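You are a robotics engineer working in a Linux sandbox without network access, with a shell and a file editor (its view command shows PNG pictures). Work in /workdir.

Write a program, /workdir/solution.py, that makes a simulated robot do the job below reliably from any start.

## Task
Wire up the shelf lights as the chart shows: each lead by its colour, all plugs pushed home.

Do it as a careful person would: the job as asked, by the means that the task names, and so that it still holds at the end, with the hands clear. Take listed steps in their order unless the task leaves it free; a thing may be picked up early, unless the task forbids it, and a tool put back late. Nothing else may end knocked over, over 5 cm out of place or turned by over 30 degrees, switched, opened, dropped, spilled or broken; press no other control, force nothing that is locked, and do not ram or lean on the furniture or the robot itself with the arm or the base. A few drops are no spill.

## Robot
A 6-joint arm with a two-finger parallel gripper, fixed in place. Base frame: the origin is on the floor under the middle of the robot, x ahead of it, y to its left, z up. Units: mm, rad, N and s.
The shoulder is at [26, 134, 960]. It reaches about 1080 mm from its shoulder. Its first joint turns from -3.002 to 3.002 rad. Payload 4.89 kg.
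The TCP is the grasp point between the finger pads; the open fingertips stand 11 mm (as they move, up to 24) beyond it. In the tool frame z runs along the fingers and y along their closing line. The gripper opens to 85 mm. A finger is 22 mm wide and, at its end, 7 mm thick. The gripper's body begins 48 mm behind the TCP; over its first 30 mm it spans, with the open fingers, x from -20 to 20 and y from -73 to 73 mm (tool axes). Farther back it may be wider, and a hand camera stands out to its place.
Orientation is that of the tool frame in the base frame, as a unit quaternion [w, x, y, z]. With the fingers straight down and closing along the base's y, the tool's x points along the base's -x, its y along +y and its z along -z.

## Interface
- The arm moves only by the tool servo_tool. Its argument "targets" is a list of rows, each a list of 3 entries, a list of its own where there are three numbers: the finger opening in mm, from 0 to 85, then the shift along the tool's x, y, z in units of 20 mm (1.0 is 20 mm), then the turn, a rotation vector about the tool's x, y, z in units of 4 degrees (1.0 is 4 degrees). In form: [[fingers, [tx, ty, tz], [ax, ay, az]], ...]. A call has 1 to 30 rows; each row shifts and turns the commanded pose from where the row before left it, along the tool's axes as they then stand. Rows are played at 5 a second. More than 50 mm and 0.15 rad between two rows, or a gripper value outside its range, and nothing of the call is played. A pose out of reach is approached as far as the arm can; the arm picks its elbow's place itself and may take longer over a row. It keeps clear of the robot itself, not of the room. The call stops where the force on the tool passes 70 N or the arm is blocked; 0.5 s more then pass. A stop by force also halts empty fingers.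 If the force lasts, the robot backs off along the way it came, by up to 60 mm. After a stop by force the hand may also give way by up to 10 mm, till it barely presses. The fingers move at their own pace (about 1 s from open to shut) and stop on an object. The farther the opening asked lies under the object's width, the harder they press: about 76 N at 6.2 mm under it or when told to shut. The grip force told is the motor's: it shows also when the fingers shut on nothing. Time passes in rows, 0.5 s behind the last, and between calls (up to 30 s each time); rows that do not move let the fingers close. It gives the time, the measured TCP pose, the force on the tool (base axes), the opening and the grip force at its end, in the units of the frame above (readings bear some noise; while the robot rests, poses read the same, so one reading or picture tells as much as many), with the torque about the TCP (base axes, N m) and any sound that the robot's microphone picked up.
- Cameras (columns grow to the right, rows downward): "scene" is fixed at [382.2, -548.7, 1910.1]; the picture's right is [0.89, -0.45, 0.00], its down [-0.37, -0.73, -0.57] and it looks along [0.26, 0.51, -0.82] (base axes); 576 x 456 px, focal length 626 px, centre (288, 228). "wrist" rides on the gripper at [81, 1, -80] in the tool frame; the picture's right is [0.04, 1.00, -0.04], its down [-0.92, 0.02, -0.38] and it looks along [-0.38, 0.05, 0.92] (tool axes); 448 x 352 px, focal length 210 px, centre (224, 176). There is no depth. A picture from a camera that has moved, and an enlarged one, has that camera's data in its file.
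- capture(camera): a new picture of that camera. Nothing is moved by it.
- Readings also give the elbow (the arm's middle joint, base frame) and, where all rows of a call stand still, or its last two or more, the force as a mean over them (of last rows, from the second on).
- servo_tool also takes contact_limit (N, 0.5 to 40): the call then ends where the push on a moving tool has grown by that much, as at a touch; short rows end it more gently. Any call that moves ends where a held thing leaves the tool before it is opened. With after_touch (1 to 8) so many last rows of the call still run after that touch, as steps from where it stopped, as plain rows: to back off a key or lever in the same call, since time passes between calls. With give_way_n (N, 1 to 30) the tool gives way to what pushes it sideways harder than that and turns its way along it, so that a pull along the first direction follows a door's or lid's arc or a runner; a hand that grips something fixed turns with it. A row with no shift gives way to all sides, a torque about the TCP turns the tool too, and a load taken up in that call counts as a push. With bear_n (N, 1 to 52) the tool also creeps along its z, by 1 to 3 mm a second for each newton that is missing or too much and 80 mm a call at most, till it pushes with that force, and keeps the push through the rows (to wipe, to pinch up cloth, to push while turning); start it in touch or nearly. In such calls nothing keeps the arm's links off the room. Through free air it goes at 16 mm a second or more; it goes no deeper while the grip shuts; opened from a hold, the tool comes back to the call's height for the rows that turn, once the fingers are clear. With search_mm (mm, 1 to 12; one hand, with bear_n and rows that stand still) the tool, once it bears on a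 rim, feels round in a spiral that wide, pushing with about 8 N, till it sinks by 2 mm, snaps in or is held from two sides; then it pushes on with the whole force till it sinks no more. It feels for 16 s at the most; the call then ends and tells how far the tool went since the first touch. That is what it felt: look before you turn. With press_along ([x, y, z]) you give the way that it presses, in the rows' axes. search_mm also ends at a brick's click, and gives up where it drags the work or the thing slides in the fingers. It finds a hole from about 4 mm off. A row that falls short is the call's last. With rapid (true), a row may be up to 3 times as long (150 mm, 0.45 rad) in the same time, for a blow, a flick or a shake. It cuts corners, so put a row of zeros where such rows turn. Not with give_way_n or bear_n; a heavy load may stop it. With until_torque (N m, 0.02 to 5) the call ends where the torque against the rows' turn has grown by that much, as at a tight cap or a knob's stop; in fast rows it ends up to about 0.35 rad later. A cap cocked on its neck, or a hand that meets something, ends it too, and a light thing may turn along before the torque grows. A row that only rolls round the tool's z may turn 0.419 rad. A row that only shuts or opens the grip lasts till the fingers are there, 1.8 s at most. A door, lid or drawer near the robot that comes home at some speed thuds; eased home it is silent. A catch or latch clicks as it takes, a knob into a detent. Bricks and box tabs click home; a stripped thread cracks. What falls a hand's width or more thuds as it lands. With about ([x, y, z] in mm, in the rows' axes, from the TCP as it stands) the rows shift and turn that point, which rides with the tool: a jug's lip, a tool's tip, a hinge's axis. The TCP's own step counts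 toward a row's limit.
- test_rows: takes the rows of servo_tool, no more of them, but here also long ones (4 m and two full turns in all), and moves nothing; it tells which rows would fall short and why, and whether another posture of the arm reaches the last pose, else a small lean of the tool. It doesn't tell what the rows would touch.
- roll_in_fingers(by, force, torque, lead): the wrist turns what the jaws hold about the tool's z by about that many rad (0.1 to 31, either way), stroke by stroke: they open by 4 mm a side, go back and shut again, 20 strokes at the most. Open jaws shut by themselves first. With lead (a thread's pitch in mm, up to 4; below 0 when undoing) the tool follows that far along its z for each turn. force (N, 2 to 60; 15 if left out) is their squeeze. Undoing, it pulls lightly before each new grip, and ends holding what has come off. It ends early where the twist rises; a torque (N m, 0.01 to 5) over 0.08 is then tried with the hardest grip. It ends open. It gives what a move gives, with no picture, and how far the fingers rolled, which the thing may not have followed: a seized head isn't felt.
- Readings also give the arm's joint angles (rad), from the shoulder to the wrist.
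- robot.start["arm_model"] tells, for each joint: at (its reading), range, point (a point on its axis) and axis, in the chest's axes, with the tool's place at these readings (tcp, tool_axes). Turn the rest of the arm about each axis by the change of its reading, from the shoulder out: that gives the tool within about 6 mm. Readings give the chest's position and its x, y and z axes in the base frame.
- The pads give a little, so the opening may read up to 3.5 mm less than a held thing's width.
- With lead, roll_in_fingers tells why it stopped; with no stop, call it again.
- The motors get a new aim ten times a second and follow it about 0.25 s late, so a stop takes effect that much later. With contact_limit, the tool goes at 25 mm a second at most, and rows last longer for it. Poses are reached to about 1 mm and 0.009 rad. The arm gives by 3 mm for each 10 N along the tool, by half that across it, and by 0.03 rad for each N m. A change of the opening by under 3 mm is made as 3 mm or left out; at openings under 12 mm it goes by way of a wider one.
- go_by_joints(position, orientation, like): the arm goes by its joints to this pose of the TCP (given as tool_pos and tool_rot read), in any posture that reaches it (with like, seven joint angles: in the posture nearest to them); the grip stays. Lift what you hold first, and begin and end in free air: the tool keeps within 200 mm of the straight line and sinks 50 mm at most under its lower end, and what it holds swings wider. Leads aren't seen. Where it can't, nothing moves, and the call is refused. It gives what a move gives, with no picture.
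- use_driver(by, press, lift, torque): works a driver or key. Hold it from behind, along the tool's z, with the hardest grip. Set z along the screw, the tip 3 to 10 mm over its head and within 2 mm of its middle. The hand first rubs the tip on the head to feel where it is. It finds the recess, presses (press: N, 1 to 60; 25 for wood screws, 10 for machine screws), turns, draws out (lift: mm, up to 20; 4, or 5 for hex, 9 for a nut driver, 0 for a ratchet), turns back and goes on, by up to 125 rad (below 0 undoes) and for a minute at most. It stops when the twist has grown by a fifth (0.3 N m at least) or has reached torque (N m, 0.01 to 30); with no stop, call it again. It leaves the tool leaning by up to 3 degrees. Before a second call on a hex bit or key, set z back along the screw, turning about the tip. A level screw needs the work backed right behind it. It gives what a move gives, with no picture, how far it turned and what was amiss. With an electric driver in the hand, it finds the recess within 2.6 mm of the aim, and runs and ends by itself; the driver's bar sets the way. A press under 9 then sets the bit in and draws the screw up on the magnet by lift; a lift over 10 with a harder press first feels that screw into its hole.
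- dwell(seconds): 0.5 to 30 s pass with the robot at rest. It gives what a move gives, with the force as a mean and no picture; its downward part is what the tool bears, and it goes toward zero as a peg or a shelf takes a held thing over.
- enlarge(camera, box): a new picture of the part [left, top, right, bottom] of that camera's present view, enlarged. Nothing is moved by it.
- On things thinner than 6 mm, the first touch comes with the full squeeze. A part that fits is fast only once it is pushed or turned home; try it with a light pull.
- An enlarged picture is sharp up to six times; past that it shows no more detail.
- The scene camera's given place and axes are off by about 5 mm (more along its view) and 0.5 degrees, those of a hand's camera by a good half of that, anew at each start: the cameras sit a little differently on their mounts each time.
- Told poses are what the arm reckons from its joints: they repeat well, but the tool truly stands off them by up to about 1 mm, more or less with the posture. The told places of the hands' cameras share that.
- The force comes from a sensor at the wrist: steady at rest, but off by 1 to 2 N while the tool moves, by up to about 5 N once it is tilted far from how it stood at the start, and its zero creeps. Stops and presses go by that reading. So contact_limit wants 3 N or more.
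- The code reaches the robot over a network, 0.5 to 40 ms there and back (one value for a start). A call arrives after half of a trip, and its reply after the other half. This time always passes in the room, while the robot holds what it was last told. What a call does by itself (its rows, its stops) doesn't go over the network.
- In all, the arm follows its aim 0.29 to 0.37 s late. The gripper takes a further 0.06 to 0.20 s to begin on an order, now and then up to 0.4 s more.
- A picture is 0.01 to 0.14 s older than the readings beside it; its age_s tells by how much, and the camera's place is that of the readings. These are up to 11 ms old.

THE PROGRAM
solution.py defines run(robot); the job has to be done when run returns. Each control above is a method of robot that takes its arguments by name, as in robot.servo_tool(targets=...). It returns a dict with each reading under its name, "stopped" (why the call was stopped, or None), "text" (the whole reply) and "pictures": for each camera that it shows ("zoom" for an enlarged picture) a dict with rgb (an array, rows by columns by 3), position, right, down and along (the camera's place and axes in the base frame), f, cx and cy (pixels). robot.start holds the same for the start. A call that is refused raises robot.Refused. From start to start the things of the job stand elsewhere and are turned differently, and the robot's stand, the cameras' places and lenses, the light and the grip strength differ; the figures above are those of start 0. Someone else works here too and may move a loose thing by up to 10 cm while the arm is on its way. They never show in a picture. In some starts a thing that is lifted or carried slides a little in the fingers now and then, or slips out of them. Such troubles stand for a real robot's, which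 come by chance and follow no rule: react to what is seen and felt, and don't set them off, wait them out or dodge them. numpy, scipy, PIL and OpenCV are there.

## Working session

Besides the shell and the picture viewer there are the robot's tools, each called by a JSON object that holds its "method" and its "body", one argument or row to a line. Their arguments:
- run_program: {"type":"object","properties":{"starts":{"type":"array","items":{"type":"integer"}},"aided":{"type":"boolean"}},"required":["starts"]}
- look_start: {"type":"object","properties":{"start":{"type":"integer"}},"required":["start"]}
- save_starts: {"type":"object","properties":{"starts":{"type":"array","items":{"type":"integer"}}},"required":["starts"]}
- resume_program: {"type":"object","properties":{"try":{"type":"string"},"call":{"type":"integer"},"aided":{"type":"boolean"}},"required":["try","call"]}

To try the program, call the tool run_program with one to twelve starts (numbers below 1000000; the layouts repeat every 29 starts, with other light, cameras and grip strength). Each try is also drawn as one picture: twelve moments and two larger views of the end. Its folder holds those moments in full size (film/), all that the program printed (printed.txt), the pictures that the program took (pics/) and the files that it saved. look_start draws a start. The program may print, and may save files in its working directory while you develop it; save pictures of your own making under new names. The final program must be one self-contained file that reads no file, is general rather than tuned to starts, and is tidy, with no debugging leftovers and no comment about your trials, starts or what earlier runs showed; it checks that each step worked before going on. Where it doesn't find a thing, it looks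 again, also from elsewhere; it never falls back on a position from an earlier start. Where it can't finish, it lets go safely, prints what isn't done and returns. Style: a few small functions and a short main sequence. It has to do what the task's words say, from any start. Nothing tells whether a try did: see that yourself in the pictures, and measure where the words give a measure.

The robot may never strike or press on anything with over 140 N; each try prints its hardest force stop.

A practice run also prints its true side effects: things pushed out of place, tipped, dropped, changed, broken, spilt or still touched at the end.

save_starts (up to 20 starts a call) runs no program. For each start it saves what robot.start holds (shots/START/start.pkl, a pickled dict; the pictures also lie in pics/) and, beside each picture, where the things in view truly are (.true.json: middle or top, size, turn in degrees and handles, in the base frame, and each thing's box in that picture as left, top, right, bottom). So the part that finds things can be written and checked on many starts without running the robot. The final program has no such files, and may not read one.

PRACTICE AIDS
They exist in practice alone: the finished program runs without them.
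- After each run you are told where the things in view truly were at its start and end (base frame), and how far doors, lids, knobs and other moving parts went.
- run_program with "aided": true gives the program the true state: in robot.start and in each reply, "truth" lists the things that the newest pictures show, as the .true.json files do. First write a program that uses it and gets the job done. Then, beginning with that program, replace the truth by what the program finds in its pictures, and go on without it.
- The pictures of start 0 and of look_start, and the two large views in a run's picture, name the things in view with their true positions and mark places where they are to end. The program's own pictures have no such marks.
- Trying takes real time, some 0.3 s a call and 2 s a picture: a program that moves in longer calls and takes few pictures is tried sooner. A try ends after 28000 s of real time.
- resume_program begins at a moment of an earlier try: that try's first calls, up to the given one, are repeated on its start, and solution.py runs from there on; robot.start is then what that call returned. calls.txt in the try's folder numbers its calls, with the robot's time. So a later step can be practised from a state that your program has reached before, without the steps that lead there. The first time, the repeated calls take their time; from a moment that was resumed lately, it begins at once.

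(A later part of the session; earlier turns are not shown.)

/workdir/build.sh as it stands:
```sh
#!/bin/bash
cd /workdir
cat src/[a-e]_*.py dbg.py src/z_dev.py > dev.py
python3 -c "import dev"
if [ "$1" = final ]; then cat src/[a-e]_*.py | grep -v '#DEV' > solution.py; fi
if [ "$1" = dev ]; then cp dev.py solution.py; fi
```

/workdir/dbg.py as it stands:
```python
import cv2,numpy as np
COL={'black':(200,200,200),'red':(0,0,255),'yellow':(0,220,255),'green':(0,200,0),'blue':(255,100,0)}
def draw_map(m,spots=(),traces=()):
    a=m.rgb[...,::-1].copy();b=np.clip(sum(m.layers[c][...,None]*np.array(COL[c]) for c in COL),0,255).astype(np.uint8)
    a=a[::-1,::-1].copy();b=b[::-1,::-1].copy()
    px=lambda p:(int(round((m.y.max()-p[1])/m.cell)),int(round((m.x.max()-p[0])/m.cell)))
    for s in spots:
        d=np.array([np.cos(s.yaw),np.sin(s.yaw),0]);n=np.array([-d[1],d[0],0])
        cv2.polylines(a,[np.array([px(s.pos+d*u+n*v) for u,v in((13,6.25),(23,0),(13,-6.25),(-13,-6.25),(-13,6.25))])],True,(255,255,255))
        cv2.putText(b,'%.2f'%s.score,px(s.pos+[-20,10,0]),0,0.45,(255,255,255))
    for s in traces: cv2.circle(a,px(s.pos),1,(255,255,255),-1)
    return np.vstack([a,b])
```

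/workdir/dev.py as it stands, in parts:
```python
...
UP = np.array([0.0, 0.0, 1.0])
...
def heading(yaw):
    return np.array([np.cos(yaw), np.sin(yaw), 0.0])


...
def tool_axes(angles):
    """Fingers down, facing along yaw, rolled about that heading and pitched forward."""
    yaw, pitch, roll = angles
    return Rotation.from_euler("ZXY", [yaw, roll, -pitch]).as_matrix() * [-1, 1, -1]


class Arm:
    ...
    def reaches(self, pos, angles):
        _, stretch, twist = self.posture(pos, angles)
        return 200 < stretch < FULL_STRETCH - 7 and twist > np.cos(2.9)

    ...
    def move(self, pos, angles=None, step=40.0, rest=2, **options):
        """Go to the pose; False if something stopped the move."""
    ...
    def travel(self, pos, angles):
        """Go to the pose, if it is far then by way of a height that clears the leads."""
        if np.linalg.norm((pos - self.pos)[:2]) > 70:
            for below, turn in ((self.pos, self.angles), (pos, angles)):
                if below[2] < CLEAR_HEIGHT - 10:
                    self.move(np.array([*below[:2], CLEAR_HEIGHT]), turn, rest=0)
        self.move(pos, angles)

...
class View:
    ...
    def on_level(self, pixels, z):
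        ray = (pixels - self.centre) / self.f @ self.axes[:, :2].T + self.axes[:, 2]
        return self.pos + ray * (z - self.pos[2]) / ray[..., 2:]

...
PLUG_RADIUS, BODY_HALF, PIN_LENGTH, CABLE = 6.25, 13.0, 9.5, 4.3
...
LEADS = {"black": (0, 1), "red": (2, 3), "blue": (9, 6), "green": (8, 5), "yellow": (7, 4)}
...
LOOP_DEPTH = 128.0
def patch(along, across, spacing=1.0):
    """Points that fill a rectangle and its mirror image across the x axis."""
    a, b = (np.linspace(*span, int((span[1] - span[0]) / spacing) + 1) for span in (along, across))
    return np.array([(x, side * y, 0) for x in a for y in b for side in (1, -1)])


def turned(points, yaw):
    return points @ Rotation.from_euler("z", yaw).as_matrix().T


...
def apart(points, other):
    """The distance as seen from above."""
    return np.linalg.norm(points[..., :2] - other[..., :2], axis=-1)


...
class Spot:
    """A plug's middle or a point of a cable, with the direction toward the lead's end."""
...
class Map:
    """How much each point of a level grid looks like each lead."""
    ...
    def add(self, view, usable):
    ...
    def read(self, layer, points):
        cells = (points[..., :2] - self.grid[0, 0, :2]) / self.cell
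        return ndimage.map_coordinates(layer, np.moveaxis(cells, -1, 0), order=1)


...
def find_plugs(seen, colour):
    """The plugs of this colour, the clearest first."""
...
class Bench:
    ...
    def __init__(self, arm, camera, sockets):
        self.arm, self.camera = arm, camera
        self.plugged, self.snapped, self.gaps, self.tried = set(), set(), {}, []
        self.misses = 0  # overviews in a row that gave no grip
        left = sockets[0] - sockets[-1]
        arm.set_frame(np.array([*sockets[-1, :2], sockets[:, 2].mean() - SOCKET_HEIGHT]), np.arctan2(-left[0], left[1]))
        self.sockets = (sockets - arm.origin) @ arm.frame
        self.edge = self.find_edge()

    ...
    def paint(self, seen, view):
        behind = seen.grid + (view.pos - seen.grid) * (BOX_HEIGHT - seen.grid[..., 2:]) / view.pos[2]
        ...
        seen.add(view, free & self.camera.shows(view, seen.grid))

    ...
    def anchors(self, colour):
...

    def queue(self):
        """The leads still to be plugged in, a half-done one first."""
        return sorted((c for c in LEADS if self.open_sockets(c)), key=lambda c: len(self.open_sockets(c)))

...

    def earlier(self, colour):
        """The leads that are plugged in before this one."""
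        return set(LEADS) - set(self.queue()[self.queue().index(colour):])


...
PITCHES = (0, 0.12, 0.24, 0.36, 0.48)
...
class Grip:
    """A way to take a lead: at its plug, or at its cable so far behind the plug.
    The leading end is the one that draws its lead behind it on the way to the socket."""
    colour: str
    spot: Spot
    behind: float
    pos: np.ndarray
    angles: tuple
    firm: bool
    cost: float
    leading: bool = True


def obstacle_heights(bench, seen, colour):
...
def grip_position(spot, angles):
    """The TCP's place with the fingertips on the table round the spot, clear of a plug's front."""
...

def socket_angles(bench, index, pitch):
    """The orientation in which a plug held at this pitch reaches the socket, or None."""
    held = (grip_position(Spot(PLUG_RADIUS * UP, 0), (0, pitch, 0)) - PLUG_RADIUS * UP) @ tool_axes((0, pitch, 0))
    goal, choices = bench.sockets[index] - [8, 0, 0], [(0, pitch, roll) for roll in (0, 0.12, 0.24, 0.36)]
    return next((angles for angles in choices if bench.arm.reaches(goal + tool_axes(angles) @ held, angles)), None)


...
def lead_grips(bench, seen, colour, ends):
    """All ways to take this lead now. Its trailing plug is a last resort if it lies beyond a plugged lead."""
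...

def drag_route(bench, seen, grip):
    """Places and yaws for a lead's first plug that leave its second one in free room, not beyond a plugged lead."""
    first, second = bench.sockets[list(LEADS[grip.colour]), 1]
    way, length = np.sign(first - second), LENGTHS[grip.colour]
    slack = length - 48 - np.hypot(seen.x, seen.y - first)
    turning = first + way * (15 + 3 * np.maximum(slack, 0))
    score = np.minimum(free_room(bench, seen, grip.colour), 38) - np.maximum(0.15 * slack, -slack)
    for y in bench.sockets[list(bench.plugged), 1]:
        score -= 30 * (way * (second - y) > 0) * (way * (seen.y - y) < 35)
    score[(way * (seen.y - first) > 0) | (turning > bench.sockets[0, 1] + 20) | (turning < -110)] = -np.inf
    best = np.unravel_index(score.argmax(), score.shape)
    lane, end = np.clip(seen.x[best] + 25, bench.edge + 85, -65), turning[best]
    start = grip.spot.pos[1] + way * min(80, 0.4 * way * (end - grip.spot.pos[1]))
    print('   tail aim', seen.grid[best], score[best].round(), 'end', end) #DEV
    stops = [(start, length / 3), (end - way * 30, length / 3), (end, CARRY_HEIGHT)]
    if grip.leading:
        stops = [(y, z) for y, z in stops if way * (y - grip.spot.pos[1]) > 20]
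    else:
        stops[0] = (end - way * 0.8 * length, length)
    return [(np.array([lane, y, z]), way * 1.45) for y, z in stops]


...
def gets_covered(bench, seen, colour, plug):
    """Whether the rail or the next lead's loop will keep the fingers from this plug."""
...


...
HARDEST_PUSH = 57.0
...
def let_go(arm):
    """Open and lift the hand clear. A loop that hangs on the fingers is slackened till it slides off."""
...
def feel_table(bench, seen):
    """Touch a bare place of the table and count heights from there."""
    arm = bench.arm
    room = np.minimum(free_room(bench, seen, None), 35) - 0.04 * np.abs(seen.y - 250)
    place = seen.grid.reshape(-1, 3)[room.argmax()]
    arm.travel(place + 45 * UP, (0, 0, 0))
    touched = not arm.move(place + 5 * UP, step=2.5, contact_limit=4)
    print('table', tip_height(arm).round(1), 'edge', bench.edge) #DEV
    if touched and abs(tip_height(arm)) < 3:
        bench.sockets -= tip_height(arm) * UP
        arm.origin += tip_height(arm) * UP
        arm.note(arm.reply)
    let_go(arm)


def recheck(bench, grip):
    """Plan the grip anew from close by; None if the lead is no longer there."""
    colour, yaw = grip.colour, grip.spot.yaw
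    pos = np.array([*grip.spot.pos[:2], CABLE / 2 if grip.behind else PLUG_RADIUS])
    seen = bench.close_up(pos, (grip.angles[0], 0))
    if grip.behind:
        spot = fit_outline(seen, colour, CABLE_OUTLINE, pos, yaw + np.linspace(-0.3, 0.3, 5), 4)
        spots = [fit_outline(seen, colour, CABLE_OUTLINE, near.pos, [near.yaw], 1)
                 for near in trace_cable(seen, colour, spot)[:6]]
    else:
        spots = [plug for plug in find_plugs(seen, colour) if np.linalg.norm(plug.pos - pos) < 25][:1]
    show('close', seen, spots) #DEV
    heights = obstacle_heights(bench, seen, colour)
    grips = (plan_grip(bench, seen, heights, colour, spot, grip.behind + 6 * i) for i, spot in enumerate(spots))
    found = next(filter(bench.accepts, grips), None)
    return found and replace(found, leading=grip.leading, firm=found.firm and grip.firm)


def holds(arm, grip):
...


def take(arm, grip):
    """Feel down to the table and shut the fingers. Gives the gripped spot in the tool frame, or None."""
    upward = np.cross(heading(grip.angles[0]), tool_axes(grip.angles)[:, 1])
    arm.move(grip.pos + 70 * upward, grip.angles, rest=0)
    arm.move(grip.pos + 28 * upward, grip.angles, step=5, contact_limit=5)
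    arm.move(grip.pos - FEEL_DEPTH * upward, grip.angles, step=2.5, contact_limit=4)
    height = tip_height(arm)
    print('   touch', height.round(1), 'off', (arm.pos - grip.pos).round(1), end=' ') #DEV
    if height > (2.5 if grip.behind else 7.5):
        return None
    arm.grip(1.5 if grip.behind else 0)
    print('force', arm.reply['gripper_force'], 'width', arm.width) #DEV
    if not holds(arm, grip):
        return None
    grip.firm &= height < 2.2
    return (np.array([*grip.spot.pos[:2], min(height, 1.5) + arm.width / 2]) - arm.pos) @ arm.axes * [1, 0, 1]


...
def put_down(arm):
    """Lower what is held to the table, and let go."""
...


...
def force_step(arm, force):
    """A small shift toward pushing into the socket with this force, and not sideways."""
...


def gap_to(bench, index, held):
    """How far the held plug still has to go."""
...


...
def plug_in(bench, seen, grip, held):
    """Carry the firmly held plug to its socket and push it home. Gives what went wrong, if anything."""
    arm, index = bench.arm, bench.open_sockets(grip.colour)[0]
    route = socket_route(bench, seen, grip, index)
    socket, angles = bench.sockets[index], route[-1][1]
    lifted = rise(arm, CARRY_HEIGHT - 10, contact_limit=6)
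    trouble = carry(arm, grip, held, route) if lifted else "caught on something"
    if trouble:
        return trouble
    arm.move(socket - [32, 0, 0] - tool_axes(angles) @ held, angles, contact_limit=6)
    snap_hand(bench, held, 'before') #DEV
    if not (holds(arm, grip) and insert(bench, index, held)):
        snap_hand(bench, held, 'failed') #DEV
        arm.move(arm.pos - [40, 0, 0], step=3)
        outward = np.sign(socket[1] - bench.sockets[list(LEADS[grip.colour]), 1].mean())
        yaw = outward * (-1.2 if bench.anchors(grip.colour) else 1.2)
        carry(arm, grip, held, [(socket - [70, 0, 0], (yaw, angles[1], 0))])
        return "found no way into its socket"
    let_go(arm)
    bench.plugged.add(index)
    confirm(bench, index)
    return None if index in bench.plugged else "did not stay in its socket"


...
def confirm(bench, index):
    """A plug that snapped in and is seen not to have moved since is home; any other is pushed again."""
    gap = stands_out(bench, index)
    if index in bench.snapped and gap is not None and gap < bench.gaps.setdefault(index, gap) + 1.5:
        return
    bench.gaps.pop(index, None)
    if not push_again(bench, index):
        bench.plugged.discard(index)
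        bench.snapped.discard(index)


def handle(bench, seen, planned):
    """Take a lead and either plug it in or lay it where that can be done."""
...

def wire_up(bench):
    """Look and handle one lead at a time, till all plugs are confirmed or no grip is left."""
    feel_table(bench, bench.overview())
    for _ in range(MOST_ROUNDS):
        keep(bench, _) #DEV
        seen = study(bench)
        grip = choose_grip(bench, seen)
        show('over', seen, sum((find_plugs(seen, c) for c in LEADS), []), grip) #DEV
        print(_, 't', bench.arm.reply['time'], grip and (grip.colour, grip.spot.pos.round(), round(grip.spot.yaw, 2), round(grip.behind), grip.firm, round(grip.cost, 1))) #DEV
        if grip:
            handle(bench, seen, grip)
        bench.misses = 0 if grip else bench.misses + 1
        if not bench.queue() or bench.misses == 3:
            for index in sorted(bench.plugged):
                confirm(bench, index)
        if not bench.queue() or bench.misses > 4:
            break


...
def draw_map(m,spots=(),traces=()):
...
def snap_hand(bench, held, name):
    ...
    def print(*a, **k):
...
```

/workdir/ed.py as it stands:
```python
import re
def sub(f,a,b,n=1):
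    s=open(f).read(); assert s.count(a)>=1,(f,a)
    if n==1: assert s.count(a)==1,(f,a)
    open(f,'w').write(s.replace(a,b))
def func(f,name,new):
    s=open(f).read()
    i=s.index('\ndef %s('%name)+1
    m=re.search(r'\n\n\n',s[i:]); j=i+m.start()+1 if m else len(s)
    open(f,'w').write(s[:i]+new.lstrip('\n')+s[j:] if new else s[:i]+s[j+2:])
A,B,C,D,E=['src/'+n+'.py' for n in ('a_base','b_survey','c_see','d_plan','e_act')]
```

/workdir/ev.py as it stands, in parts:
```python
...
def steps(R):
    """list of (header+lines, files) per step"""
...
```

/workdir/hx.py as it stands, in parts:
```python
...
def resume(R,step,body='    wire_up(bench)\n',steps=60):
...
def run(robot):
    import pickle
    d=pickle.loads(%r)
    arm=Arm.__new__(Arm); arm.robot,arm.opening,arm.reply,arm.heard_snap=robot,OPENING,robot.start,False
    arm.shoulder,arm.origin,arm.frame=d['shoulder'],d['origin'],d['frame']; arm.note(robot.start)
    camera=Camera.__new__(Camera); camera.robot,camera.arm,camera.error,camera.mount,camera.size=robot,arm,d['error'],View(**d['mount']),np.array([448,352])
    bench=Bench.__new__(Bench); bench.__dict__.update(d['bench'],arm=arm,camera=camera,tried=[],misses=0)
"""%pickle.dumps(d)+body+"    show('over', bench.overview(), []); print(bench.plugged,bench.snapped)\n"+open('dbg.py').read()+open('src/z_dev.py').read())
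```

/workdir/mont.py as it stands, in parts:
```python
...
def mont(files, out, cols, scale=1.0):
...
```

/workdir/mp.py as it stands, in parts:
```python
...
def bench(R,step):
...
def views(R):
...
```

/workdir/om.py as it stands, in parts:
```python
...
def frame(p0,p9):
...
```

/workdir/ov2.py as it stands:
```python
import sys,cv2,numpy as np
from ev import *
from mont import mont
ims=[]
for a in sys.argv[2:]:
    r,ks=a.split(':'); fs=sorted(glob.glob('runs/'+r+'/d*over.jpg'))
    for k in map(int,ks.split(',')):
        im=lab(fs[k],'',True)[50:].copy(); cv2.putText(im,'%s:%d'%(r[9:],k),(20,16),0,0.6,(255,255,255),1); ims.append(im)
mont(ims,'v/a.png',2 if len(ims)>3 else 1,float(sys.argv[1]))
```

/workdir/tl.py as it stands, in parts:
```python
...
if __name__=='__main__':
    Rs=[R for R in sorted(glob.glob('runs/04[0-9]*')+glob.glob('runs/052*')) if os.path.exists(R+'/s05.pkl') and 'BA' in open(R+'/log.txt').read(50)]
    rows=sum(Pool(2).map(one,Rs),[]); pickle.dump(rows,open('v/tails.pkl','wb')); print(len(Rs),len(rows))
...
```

```bash
cd /workdir && cat >> ed.py <<'EOF'
def rep(a,b):
    fs=[f for f in (A,B,C,D,E) if a in open(f).read()]; assert len(fs)==1,(fs,a); sub(fs[0],a,b)
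EOF
python3 - <<'EOF'
from ed import *
rep("""        self.misses = 0  # overviews in a row that gave no grip
""","""        self.misses = 0  # rounds in a row that gave no grip
        self.stalls = 0  # rounds in a row that put no plug in
""")
rep('''    def earlier(self, colour):''','''    def stuck(self):
        """Whether it is time to give up on the loose end of a half-done lead as it lies."""
        return self.anchors(self.queue()[0]) and (self.stalls > 6 or self.misses == 3)

    def earlier(self, colour):''')
func(D,'socket_angles','''def held_plug(pitch):
    """Where the middle of a plug gripped at this pitch lies in the tool frame."""
    return (PLUG_RADIUS * UP - grip_position(Spot(PLUG_RADIUS * UP, 0), (0, pitch, 0))) @ tool_axes((0, pitch, 0))


def socket_angles(bench, index, *pitches):
    """The first orientation in which a plug held at one of these pitches reaches the socket, or None."""
    goal, choices = bench.sockets[index] - [8, 0, 0], product([0], pitches, (0, 0.12, 0.24, 0.36))
    return next((angles for angles in choices
                 if bench.arm.reaches(goal - tool_axes(angles) @ held_plug(angles[1]), angles)), None)
''')
rep('''def drag_route(bench, seen, grip):
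    """Places and yaws for a lead's first plug that leave its second one in free room, not beyond a plugged lead."""
''','''def runs_under(bench, seen, grip):
    """Whether the gripped lead has to pass a plug between its own two sockets and is not seen well before it."""
    first, second = bench.sockets[list(LEADS[grip.colour]), 1]
    clear = seen.y[(seen.layers[grip.colour] > 0.6) & (seen.x < -110)]
    return any((y - first) * (y - second) < 0 and (y - grip.spot.pos[1]) * (y - second) < 0
               and not np.any(np.abs(clear - y) < 5) for y in bench.sockets[list(bench.plugged), 1])


def drag_route(bench, seen, grip):
    """Places and yaws for a lead's first plug that leave its second one in free room, not beyond a plugged lead.
    A lead that runs under a finished loop is first drawn out and lifted clear."""
''')
rep('''    if grip.leading:
        stops = [(y, z) for y, z in stops if way * (y - grip.spot.pos[1]) > 20]
    else:
        stops[0] = (end - way * 0.8 * length, length)
''','''    if grip.leading and not runs_under(bench, seen, grip):
        stops = [(y, z) for y, z in stops if way * (y - grip.spot.pos[1]) > 20]
    else:
        print('   HOIST') #DEV
        stops[:1] = [(end + way * 40, length)] * grip.leading + [(end - way * 0.8 * length, length)]
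''')
rep('''        urgent = rank and ends and gets_covered(bench, seen, colour, ends[0][0][0]) \\
            and sum(old.colour == colour for old in bench.tried) < 4
        for grip in lead_grips(bench, seen, colour, ends):
            if urgent and grip.leading:
                grips.append(replace(grip, firm=False, cost=grip.cost - 3))
''','''        early = rank and sum(old.colour == colour for old in bench.tried) < 4
        urgent = [early and gets_covered(bench, seen, colour, spot) for (spot, _), *_ in ends]
        for grip in lead_grips(bench, seen, colour, ends):
            if urgent[0] and (grip.leading or urgent[1]):
                grips.append(replace(grip, firm=False, cost=grip.cost - (3 if grip.leading else 4.5)))
''')
rep('''    firm: bool
    cost: float
    leading: bool = True
''','''    firm: bool
    cost: float
    leading: bool = True
    pin_covered: bool = False
''')
rep('''    return found and replace(found, leading=grip.leading, firm=found.firm and grip.firm)
''','''    if found is None:
        return None
    pin = found.spot.pos + turned(patch((BODY_HALF - 3, BODY_HALF + PIN_LENGTH + 3), (0, 2)), found.spot.yaw)
    covered = any(seen.read(seen.layers[other], pin).mean() > 0.1 for other in set(LEADS) - {colour})
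    return replace(found, leading=grip.leading, firm=found.firm and grip.firm, pin_covered=covered and not grip.behind)
''')
rep('''    return (np.array([*grip.spot.pos[:2], min(height, 1.5) + arm.width / 2]) - arm.pos) @ arm.axes * [1, 0, 1]
''','''    held = (np.array([*grip.spot.pos[:2], min(height, 1.5) + arm.width / 2]) - arm.pos) @ arm.axes * [1, 0, 1]
    if grip.pin_covered:  # or the pin would carry the other lead along to the socket
        print('   BACKOFF') #DEV
        arm.move(arm.pos - 20 * heading(grip.spot.yaw) + 2 * UP, step=4, rest=0, contact_limit=6)
    return held
''')
rep('''    bench.plugged.add(index)
''','''    bench.plugged.add(index)
    bench.stalls = 0
''')
rep('''    arm = bench.arm
    angles = next(filter(None, (socket_angles(bench, index, pitch) for pitch in PITCHES)))
''','''    arm, angles = bench.arm, socket_angles(bench, index, *PITCHES)
''')
rep('''def wire_up(bench):''','''def replug(bench, seen):
    """Pull the half-done lead out, lift it clear and plug it in again, which lays its loose end out anew.
    False if it did not come out."""
    arm, colour = bench.arm, bench.queue()[0]
    index = next(index for index in LEADS[colour] if index in bench.plugged)
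    socket, angles = bench.sockets[index], socket_angles(bench, index, *PITCHES)
    axes, held = tool_axes(angles), held_plug(angles[1])
    pos = socket - [BODY_HALF, 0, 0] - axes @ held
    grip = Grip(colour, Spot(socket - [LOOP_DEPTH, 0, 0], 0), 0, pos, angles, firm=True, cost=0, leading=False)
    print(f"The loose plug of the {colour} lead cannot be taken; laying the lead out anew.")
    bench.stalls = 0
    arm.travel(pos - 50 * axes[:, 2], angles)
    if arm.move(pos, angles, step=5, contact_limit=5):
        arm.grip(0)
    for _ in range(15):
        if holds(arm, grip) and gap_to(bench, index, held) < PIN_LENGTH + 8:
            arm.move(arm.pos + force_step(arm, -HARDEST_PUSH), step=1.5)
            print('      pull', round(gap_to(bench, index, held), 1), arm.force.round(1), arm.width) #DEV
    out = holds(arm, grip) and gap_to(bench, index, held) > PIN_LENGTH and arm.force[0] < 10
    snap_hand(bench, held, 'pulled') #DEV
    if out:
        bench.unplug(index)
        plug_in(bench, seen, grip, held)
        put_down(arm)
    else:
        let_go(arm)
    return out


def wire_up(bench):''')
rep('''    def queue(self):''','''    def unplug(self, index):
        self.plugged.discard(index)
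        self.snapped.discard(index)
        self.gaps.pop(index, None)

    def queue(self):''')
rep('''        bench.plugged.discard(index)
        bench.snapped.discard(index)
''','''        bench.unplug(index)
''')
rep('''        if grip:
            handle(bench, seen, grip)
        bench.misses = 0 if grip else bench.misses + 1
''','''        bench.stalls += 1
        if bench.stuck() and replug(bench, seen):
            bench.misses = 0
            continue
        if grip:
            handle(bench, seen, grip)
        bench.misses = 0 if grip else bench.misses + 1
''')
EOF
./build.sh; cat > q2.py <<'EOF'
from mp import *
from ev import steps
from mont import mont
import re
out=[]
for R in sorted(glob.glob('runs/04[69]*')+glob.glob('runs/052*')):
    st=steps(R); done=set()
    for b,k,v in views(R):
        h=re.search(r"\('(\w+)'.*\n(?:.*\n)*?   recheck \(array\(\[\s*([-\d.]+)\s*,\s*([-\d.]+)\s*,\s*6.2",st[k][0])
        if not h or k in done: continue
        c=h.group(1); p=np.array([float(h.group(2)),float(h.group(3)),6.25])
        if S.apart(v.on_level(np.array([224.,176]),6.25),p)>15: continue
        m=S.Map(p-60,p+60,6.25,0.5); b.paint(m,v); P=[q for q in S.find_plugs(m,c) if S.apart(q.pos,p)<5]
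        if not P: continue
        done.add(k)
        pin=P[0].pos+S.turned(S.patch((10,25.5),(0,2)),P[0].yaw); side=P[0].pos+S.turned(S.patch((10,25.5),(4,6)),P[0].yaw)
        o=max((m.read(m.layers[x],pin).mean(),x) for x in S.LEADS if x!=c); s=max((m.read(m.layers[x],side).mean(),x) for x in S.LEADS if x!=c)
        out.append((round(float(o[0]),2),o[1],round(float(s[0]),2),s[1],R[14:],k,c,S.draw_map(m,P)[50:190,50:190].copy()))
pickle.dump(out,open('v/pins.pkl','wb'))
print(len(out),sum(o[0]>0.1 for o in out),sum(o[0]>0.1 and o[1]=='black' for o in out),sum(o[2]>0.1 for o in out))
sel=sorted([o for o in out if o[2]>0.06],key=lambda o:-o[2])[:48]
for o in sel: cv2.putText(o[7],'%.2f %s %.2f'%(o[0],o[3][:3],o[2]),(2,12),0,0.45,(255,255,255))
mont([o[7] for o in sel],'v/a.png',12)
EOF
time python3 q2.py
```

```text
400 241 220 32
real	0m29.418s
user	0m26.331s
sys	0m0.836s
```

View /workdir/v/a.png

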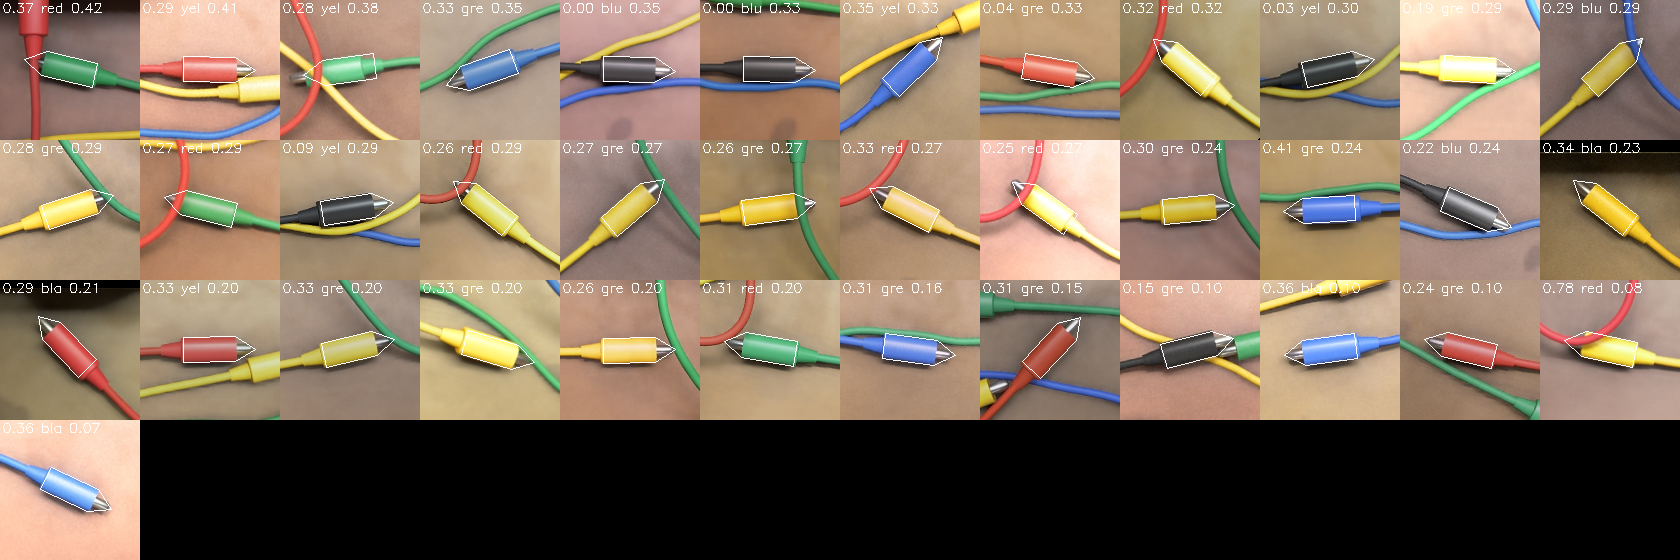

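```bash
cd /workdir && python3 - <<'EOF'
from ed import *
rep('''    pin = found.spot.pos + turned(patch((BODY_HALF - 3, BODY_HALF + PIN_LENGTH + 3), (0, 2)), found.spot.yaw)
    covered = any(seen.read(seen.layers[other], pin).mean() > 0.1 for other in set(LEADS) - {colour})
''','''    by_pin = found.spot.pos + turned(patch((BODY_HALF - 3, BODY_HALF + PIN_LENGTH + 3), (4, 6)), found.spot.yaw)
    covered = any(seen.read(seen.layers[other], by_pin).mean() > 0.05 for other in set(LEADS) - {colour})
''')
sub('hx.py','tried=[],misses=0)','tried=[],misses=0,stalls=0)')
EOF
./build.sh; python3 -c "
import hx; hx.resume('runs/052_start310018',19,'    bench.stalls=7\n    wire_up(bench)\n',steps=8)"
```

```text
call 508
```

{"method": "resume_program", "body": {
  "try": "052_start310018",
  "call": 508
}}

```text
start 310018: the program ran to its end; ended at 1200 s after 133 calls; force stops 0; side effects: none; picture: runs/053_start310018/film.png
truly, at the start (base frame, mm): black lead middle [529.0, 34.0, 750.0]; black plug middle [510.0, 168.0, 754.0], turned 179.0 degrees; black plug middle [584.0, -79.0, 753.0], turned 7.0 degrees; red lead middle [642.0, 206.0, 752.0]; red plug middle [557.0, 310.0, 754.0], turned 37.0 degrees; red plug middle [659.0, 75.0, 753.0], turned -12.0 degrees; yellow lead middle [537.0, 581.0, 750.0]; yellow plug middle [554.0, 760.0, 753.0], turned 163.0 degrees; yellow plug middle [543.0, 401.0, 753.0], turned 7.0 degrees; green lead middle [616.0, 276.0, 750.0]; green plug middle [621.0, 470.0, 753.0], turned -11.0 degrees; green plug middle [577.0, 96.0, 753.0], turned 135.0 degrees; blue lead middle [467.0, 542.0, 750.0]; blue plug middle [444.0, 763.0, 753.0], turned 11.0 degrees; blue plug middle [494.0, 323.0, 753.0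], turned 179.0 degrees
truly, at the end (base frame, mm): black lead middle [518.0, 645.0, 771.0]; black plug middle [580.0, 713.0, 783.0], turned 94.0 degrees; black plug middle [594.0, 627.0, 783.0], turned 109.0 degrees; red lead middle [536.0, 519.0, 772.0]; red plug middle [602.0, 582.0, 782.0], turned -63.0 degrees; red plug middle [617.0, 494.0, 783.0], turned -81.0 degrees; yellow lead middle [560.0, 334.0, 765.0]; yellow plug middle [625.0, 445.0, 782.0], turned -75.0 degrees; yellow plug middle [660.0, 250.0, 782.0], turned 118.0 degrees; green lead middle [573.0, 261.0, 764.0]; green plug middle [633.0, 403.0, 783.0], turned -80.0 degrees; green plug middle [677.0, 151.0, 783.0], turned -61.0 degrees; blue lead middle [589.0, 187.0, 761.0]; blue plug middle [640.0, 361.0, 783.0], turned -78.0 degrees; blue plug middle [694.0, 53.0, 782.0], turned 128.0 degrees
{0, 1, 2, 3, 4, 5, 6, 7, 8, 9} {0, 1, 2, 3, 4, 5, 6, 7, 8, 9} failed steps 0 aside 1
```

```bash
cd /workdir && grep -v -E "press|seat" runs/053_start310018/log.txt | cut -c1-130; python3 ov2.py 0.75 053_start310018:0,1,2,3; python3 -c "
import hx; hx.resume('runs/052_start310018',19,'    bench.stalls=7\n    wire_up(bench)\n',steps=8)"
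```

```text
0 t 959.2 None
The loose plug of the green lead cannot be taken; laying the lead out anew.
      pull -0.2 [11.6 -1.6  0.4] 12.8
      pull 1.6 [16.9  0.4 -0.2] 12.8
   [call 16 t 973  ['heard: pop'] F [0.4, -0.2, -0.4] w 12.8]
      pull 10.9 [ 0.4 -0.3 -0.4] 12.8
      pull 15.3 [ 0.7  0.2 -0.4] 12.8
      pull 19.3 [ 0.2  0.3 -0.4] 12.8
   tail aim [-155.  364.    5.] 27.0 end -58.72423542068891
   HOIST
   push snap False 1.5 [-17.   -2.6   1.8] 12.8
1 t 1067.0 ('green', array([-151.,  306.,    5.]), 1.26, 0, True, 0.7)
   recheck (array([-151.1,  303.8,    6.2]), array([1.3, 0. , 0. ]), 0.91, True)
   touch 3.8 off [-0.3 -0.5  3.8] force 33.4 width 14.1
   BACKOFF
   aside [-154.  370.   30.] 1.29  
2 t 1112.1 ('green', array([-154.,  371.,    5.]), 1.25, 0, True, 0.0)
   recheck (array([-155.6,  371.6,    6.2]), array([1.3, 0. , 0. ]), 0.89, True)
   touch -0.1 off [0.3 0.2 0. ] force 33.3 width 13.6
   push snap True 0.1 [-9.9 -3.1  4.2] 13.6
{0, 1, 2, 3, 4, 5, 6, 7, 8, 9} {0, 1, 2, 3, 4, 5, 6, 7, 8, 9}
call 508
```

View /workdir/v/a.png

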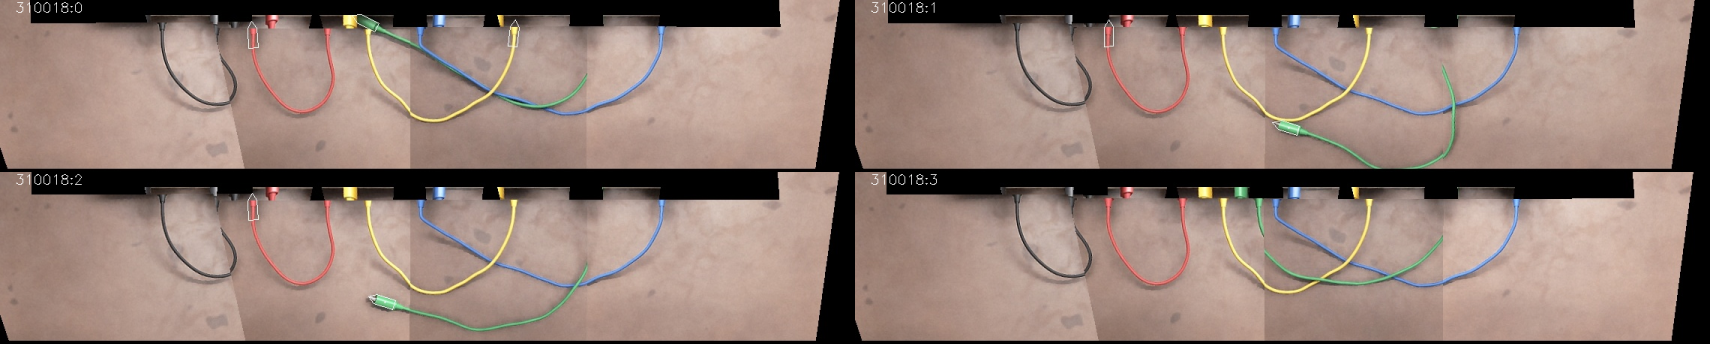

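{"method": "resume_program", "body": {
  "try": "051_start310018",
  "call": 627
}}

```text
start 310018: the program ran to its end; ended at 1521 s after 160 calls; force stops 0; side effects: none; picture: runs/054_start310018/film.png
truly, at the start (base frame, mm): black lead middle [529.0, 34.0, 750.0]; black plug middle [510.0, 168.0, 754.0], turned 179.0 degrees; black plug middle [584.0, -79.0, 753.0], turned 7.0 degrees; red lead middle [642.0, 206.0, 752.0]; red plug middle [557.0, 310.0, 754.0], turned 37.0 degrees; red plug middle [659.0, 75.0, 753.0], turned -12.0 degrees; yellow lead middle [537.0, 581.0, 750.0]; yellow plug middle [554.0, 760.0, 753.0], turned 163.0 degrees; yellow plug middle [543.0, 401.0, 753.0], turned 7.0 degrees; green lead middle [616.0, 276.0, 750.0]; green plug middle [621.0, 470.0, 753.0], turned -11.0 degrees; green plug middle [577.0, 96.0, 753.0], turned 135.0 degrees; blue lead middle [467.0, 542.0, 750.0]; blue plug middle [444.0, 763.0, 753.0], turned 11.0 degrees; blue plug middle [494.0, 323.0, 753.0], turned 179.0 degrees
truly, at the end (base frame, mm): black lead middle [518.0, 644.0, 772.0]; black plug middle [580.0, 713.0, 783.0], turned 89.0 degrees; black plug middle [595.0, 627.0, 783.0], turned 89.0 degrees; red lead middle [537.0, 519.0, 772.0]; red plug middle [602.0, 583.0, 783.0], turned -68.0 degrees; red plug middle [618.0, 494.0, 783.0], turned -78.0 degrees; yellow lead middle [560.0, 333.0, 765.0]; yellow plug middle [626.0, 446.0, 782.0], turned -76.0 degrees; yellow plug middle [660.0, 250.0, 783.0], turned 131.0 degrees; green lead middle [571.0, 262.0, 770.0]; green plug middle [633.0, 402.0, 782.0], turned 110.0 degrees; green plug middle [677.0, 151.0, 781.0], turned -115.0 degrees; blue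 lead middle [637.0, 175.0, 783.0]; blue plug middle [641.0, 359.0, 782.0], turned -69.0 degrees; blue plug middle [693.0, 53.0, 782.0], turned 139.0 degrees
{0, 1, 2, 3, 4, 5, 6, 7, 8, 9} {0, 1, 2, 3, 4, 5, 6, 7, 8, 9} failed steps 0 aside 0
```

```bash
cd /workdir && grep -v -E "press" runs/054_start310018/log.txt | cut -c1-130; ./build.sh dev
```

```text
   closer [-148.   21.    5.] 1.0 10
0 t 1234.8 None
The loose plug of the green lead cannot be taken; laying the lead out anew.
      pull -0.5 [13.6 -1.4  0. ] 12.8
      pull 1.3 [17.3 -1.3  0.8] 12.8
   [call 18 t 1249  ['heard: pop'] F [0.5, -0.5, -0.4] w 12.8]
      pull 10.8 [ 0.4 -0.6 -0.4] 12.8
      pull 15.2 [ 0.2  0.1 -0.4] 12.8
      pull 19.1 [0.4 0.  0.3] 12.8
   tail aim [-155.  364.    5.] 27.0 end -58.72423542068891
   HOIST
   push snap False 1.7 [-21.5  -2.8   4.9] 12.8
   [call 49 t 1339 stopped in row 2: the force on the tool changed by as much as was asked; the commanded pose now lies on the ro 
   seat 8 [-4.2 -0.7  0. ] 0.06 0.92
   [call 61 t 1370 stopped in row 13: the force on the tool changed by as much as was asked; the commanded pose now lies on the r 
   again 8 18.9
1 t 1386.4 ('green', array([-160.,  265.,    5.]), 1.28, 0, True, 0.0)
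   recheck (array([-160.8,  264. ,    6.2]), array([1.3, 0. , 0. ]), 0.97, True)
   touch -0.0 off [-0.1  0.6  0. ] force 34.6 width 13.1
   push snap True 0.6 [-10.   -4.2   2.2] 13.1
   seat 5 [-3.4 -1.9  0. ] -0.04 0.91
   seat 0 [-1.8  0.3  0. ] 0.04 0.94
   seat 1 [-2.3  0.6  0. ] 0.06 0.91
   seat 2 [-3.3  1.4  0. ] 0.05 0.91
   seat 3 [-3.3  0.6  0. ] 0.07 0.91
   seat 4 [-3.4  0.7  0. ] 0.07 0.88
   seat 5 [-3.9  0.8  0. ] 0.06 0.91
   seat 6 [-3.  -0.3  0. ] 0.15 0.89
   seat 7 [-3.3 -1.2  0. ] -0.04 0.9
   seat 8 [-4.9 -0.7  0. ] 0.03 0.92
   again 8 7.7
   seat 9 [-2.4  0.8  0. ] 0.03 0.9
{0, 1, 2, 3, 4, 5, 6, 7, 8, 9} {0, 1, 2, 3, 4, 5, 6, 7, 8, 9}
```

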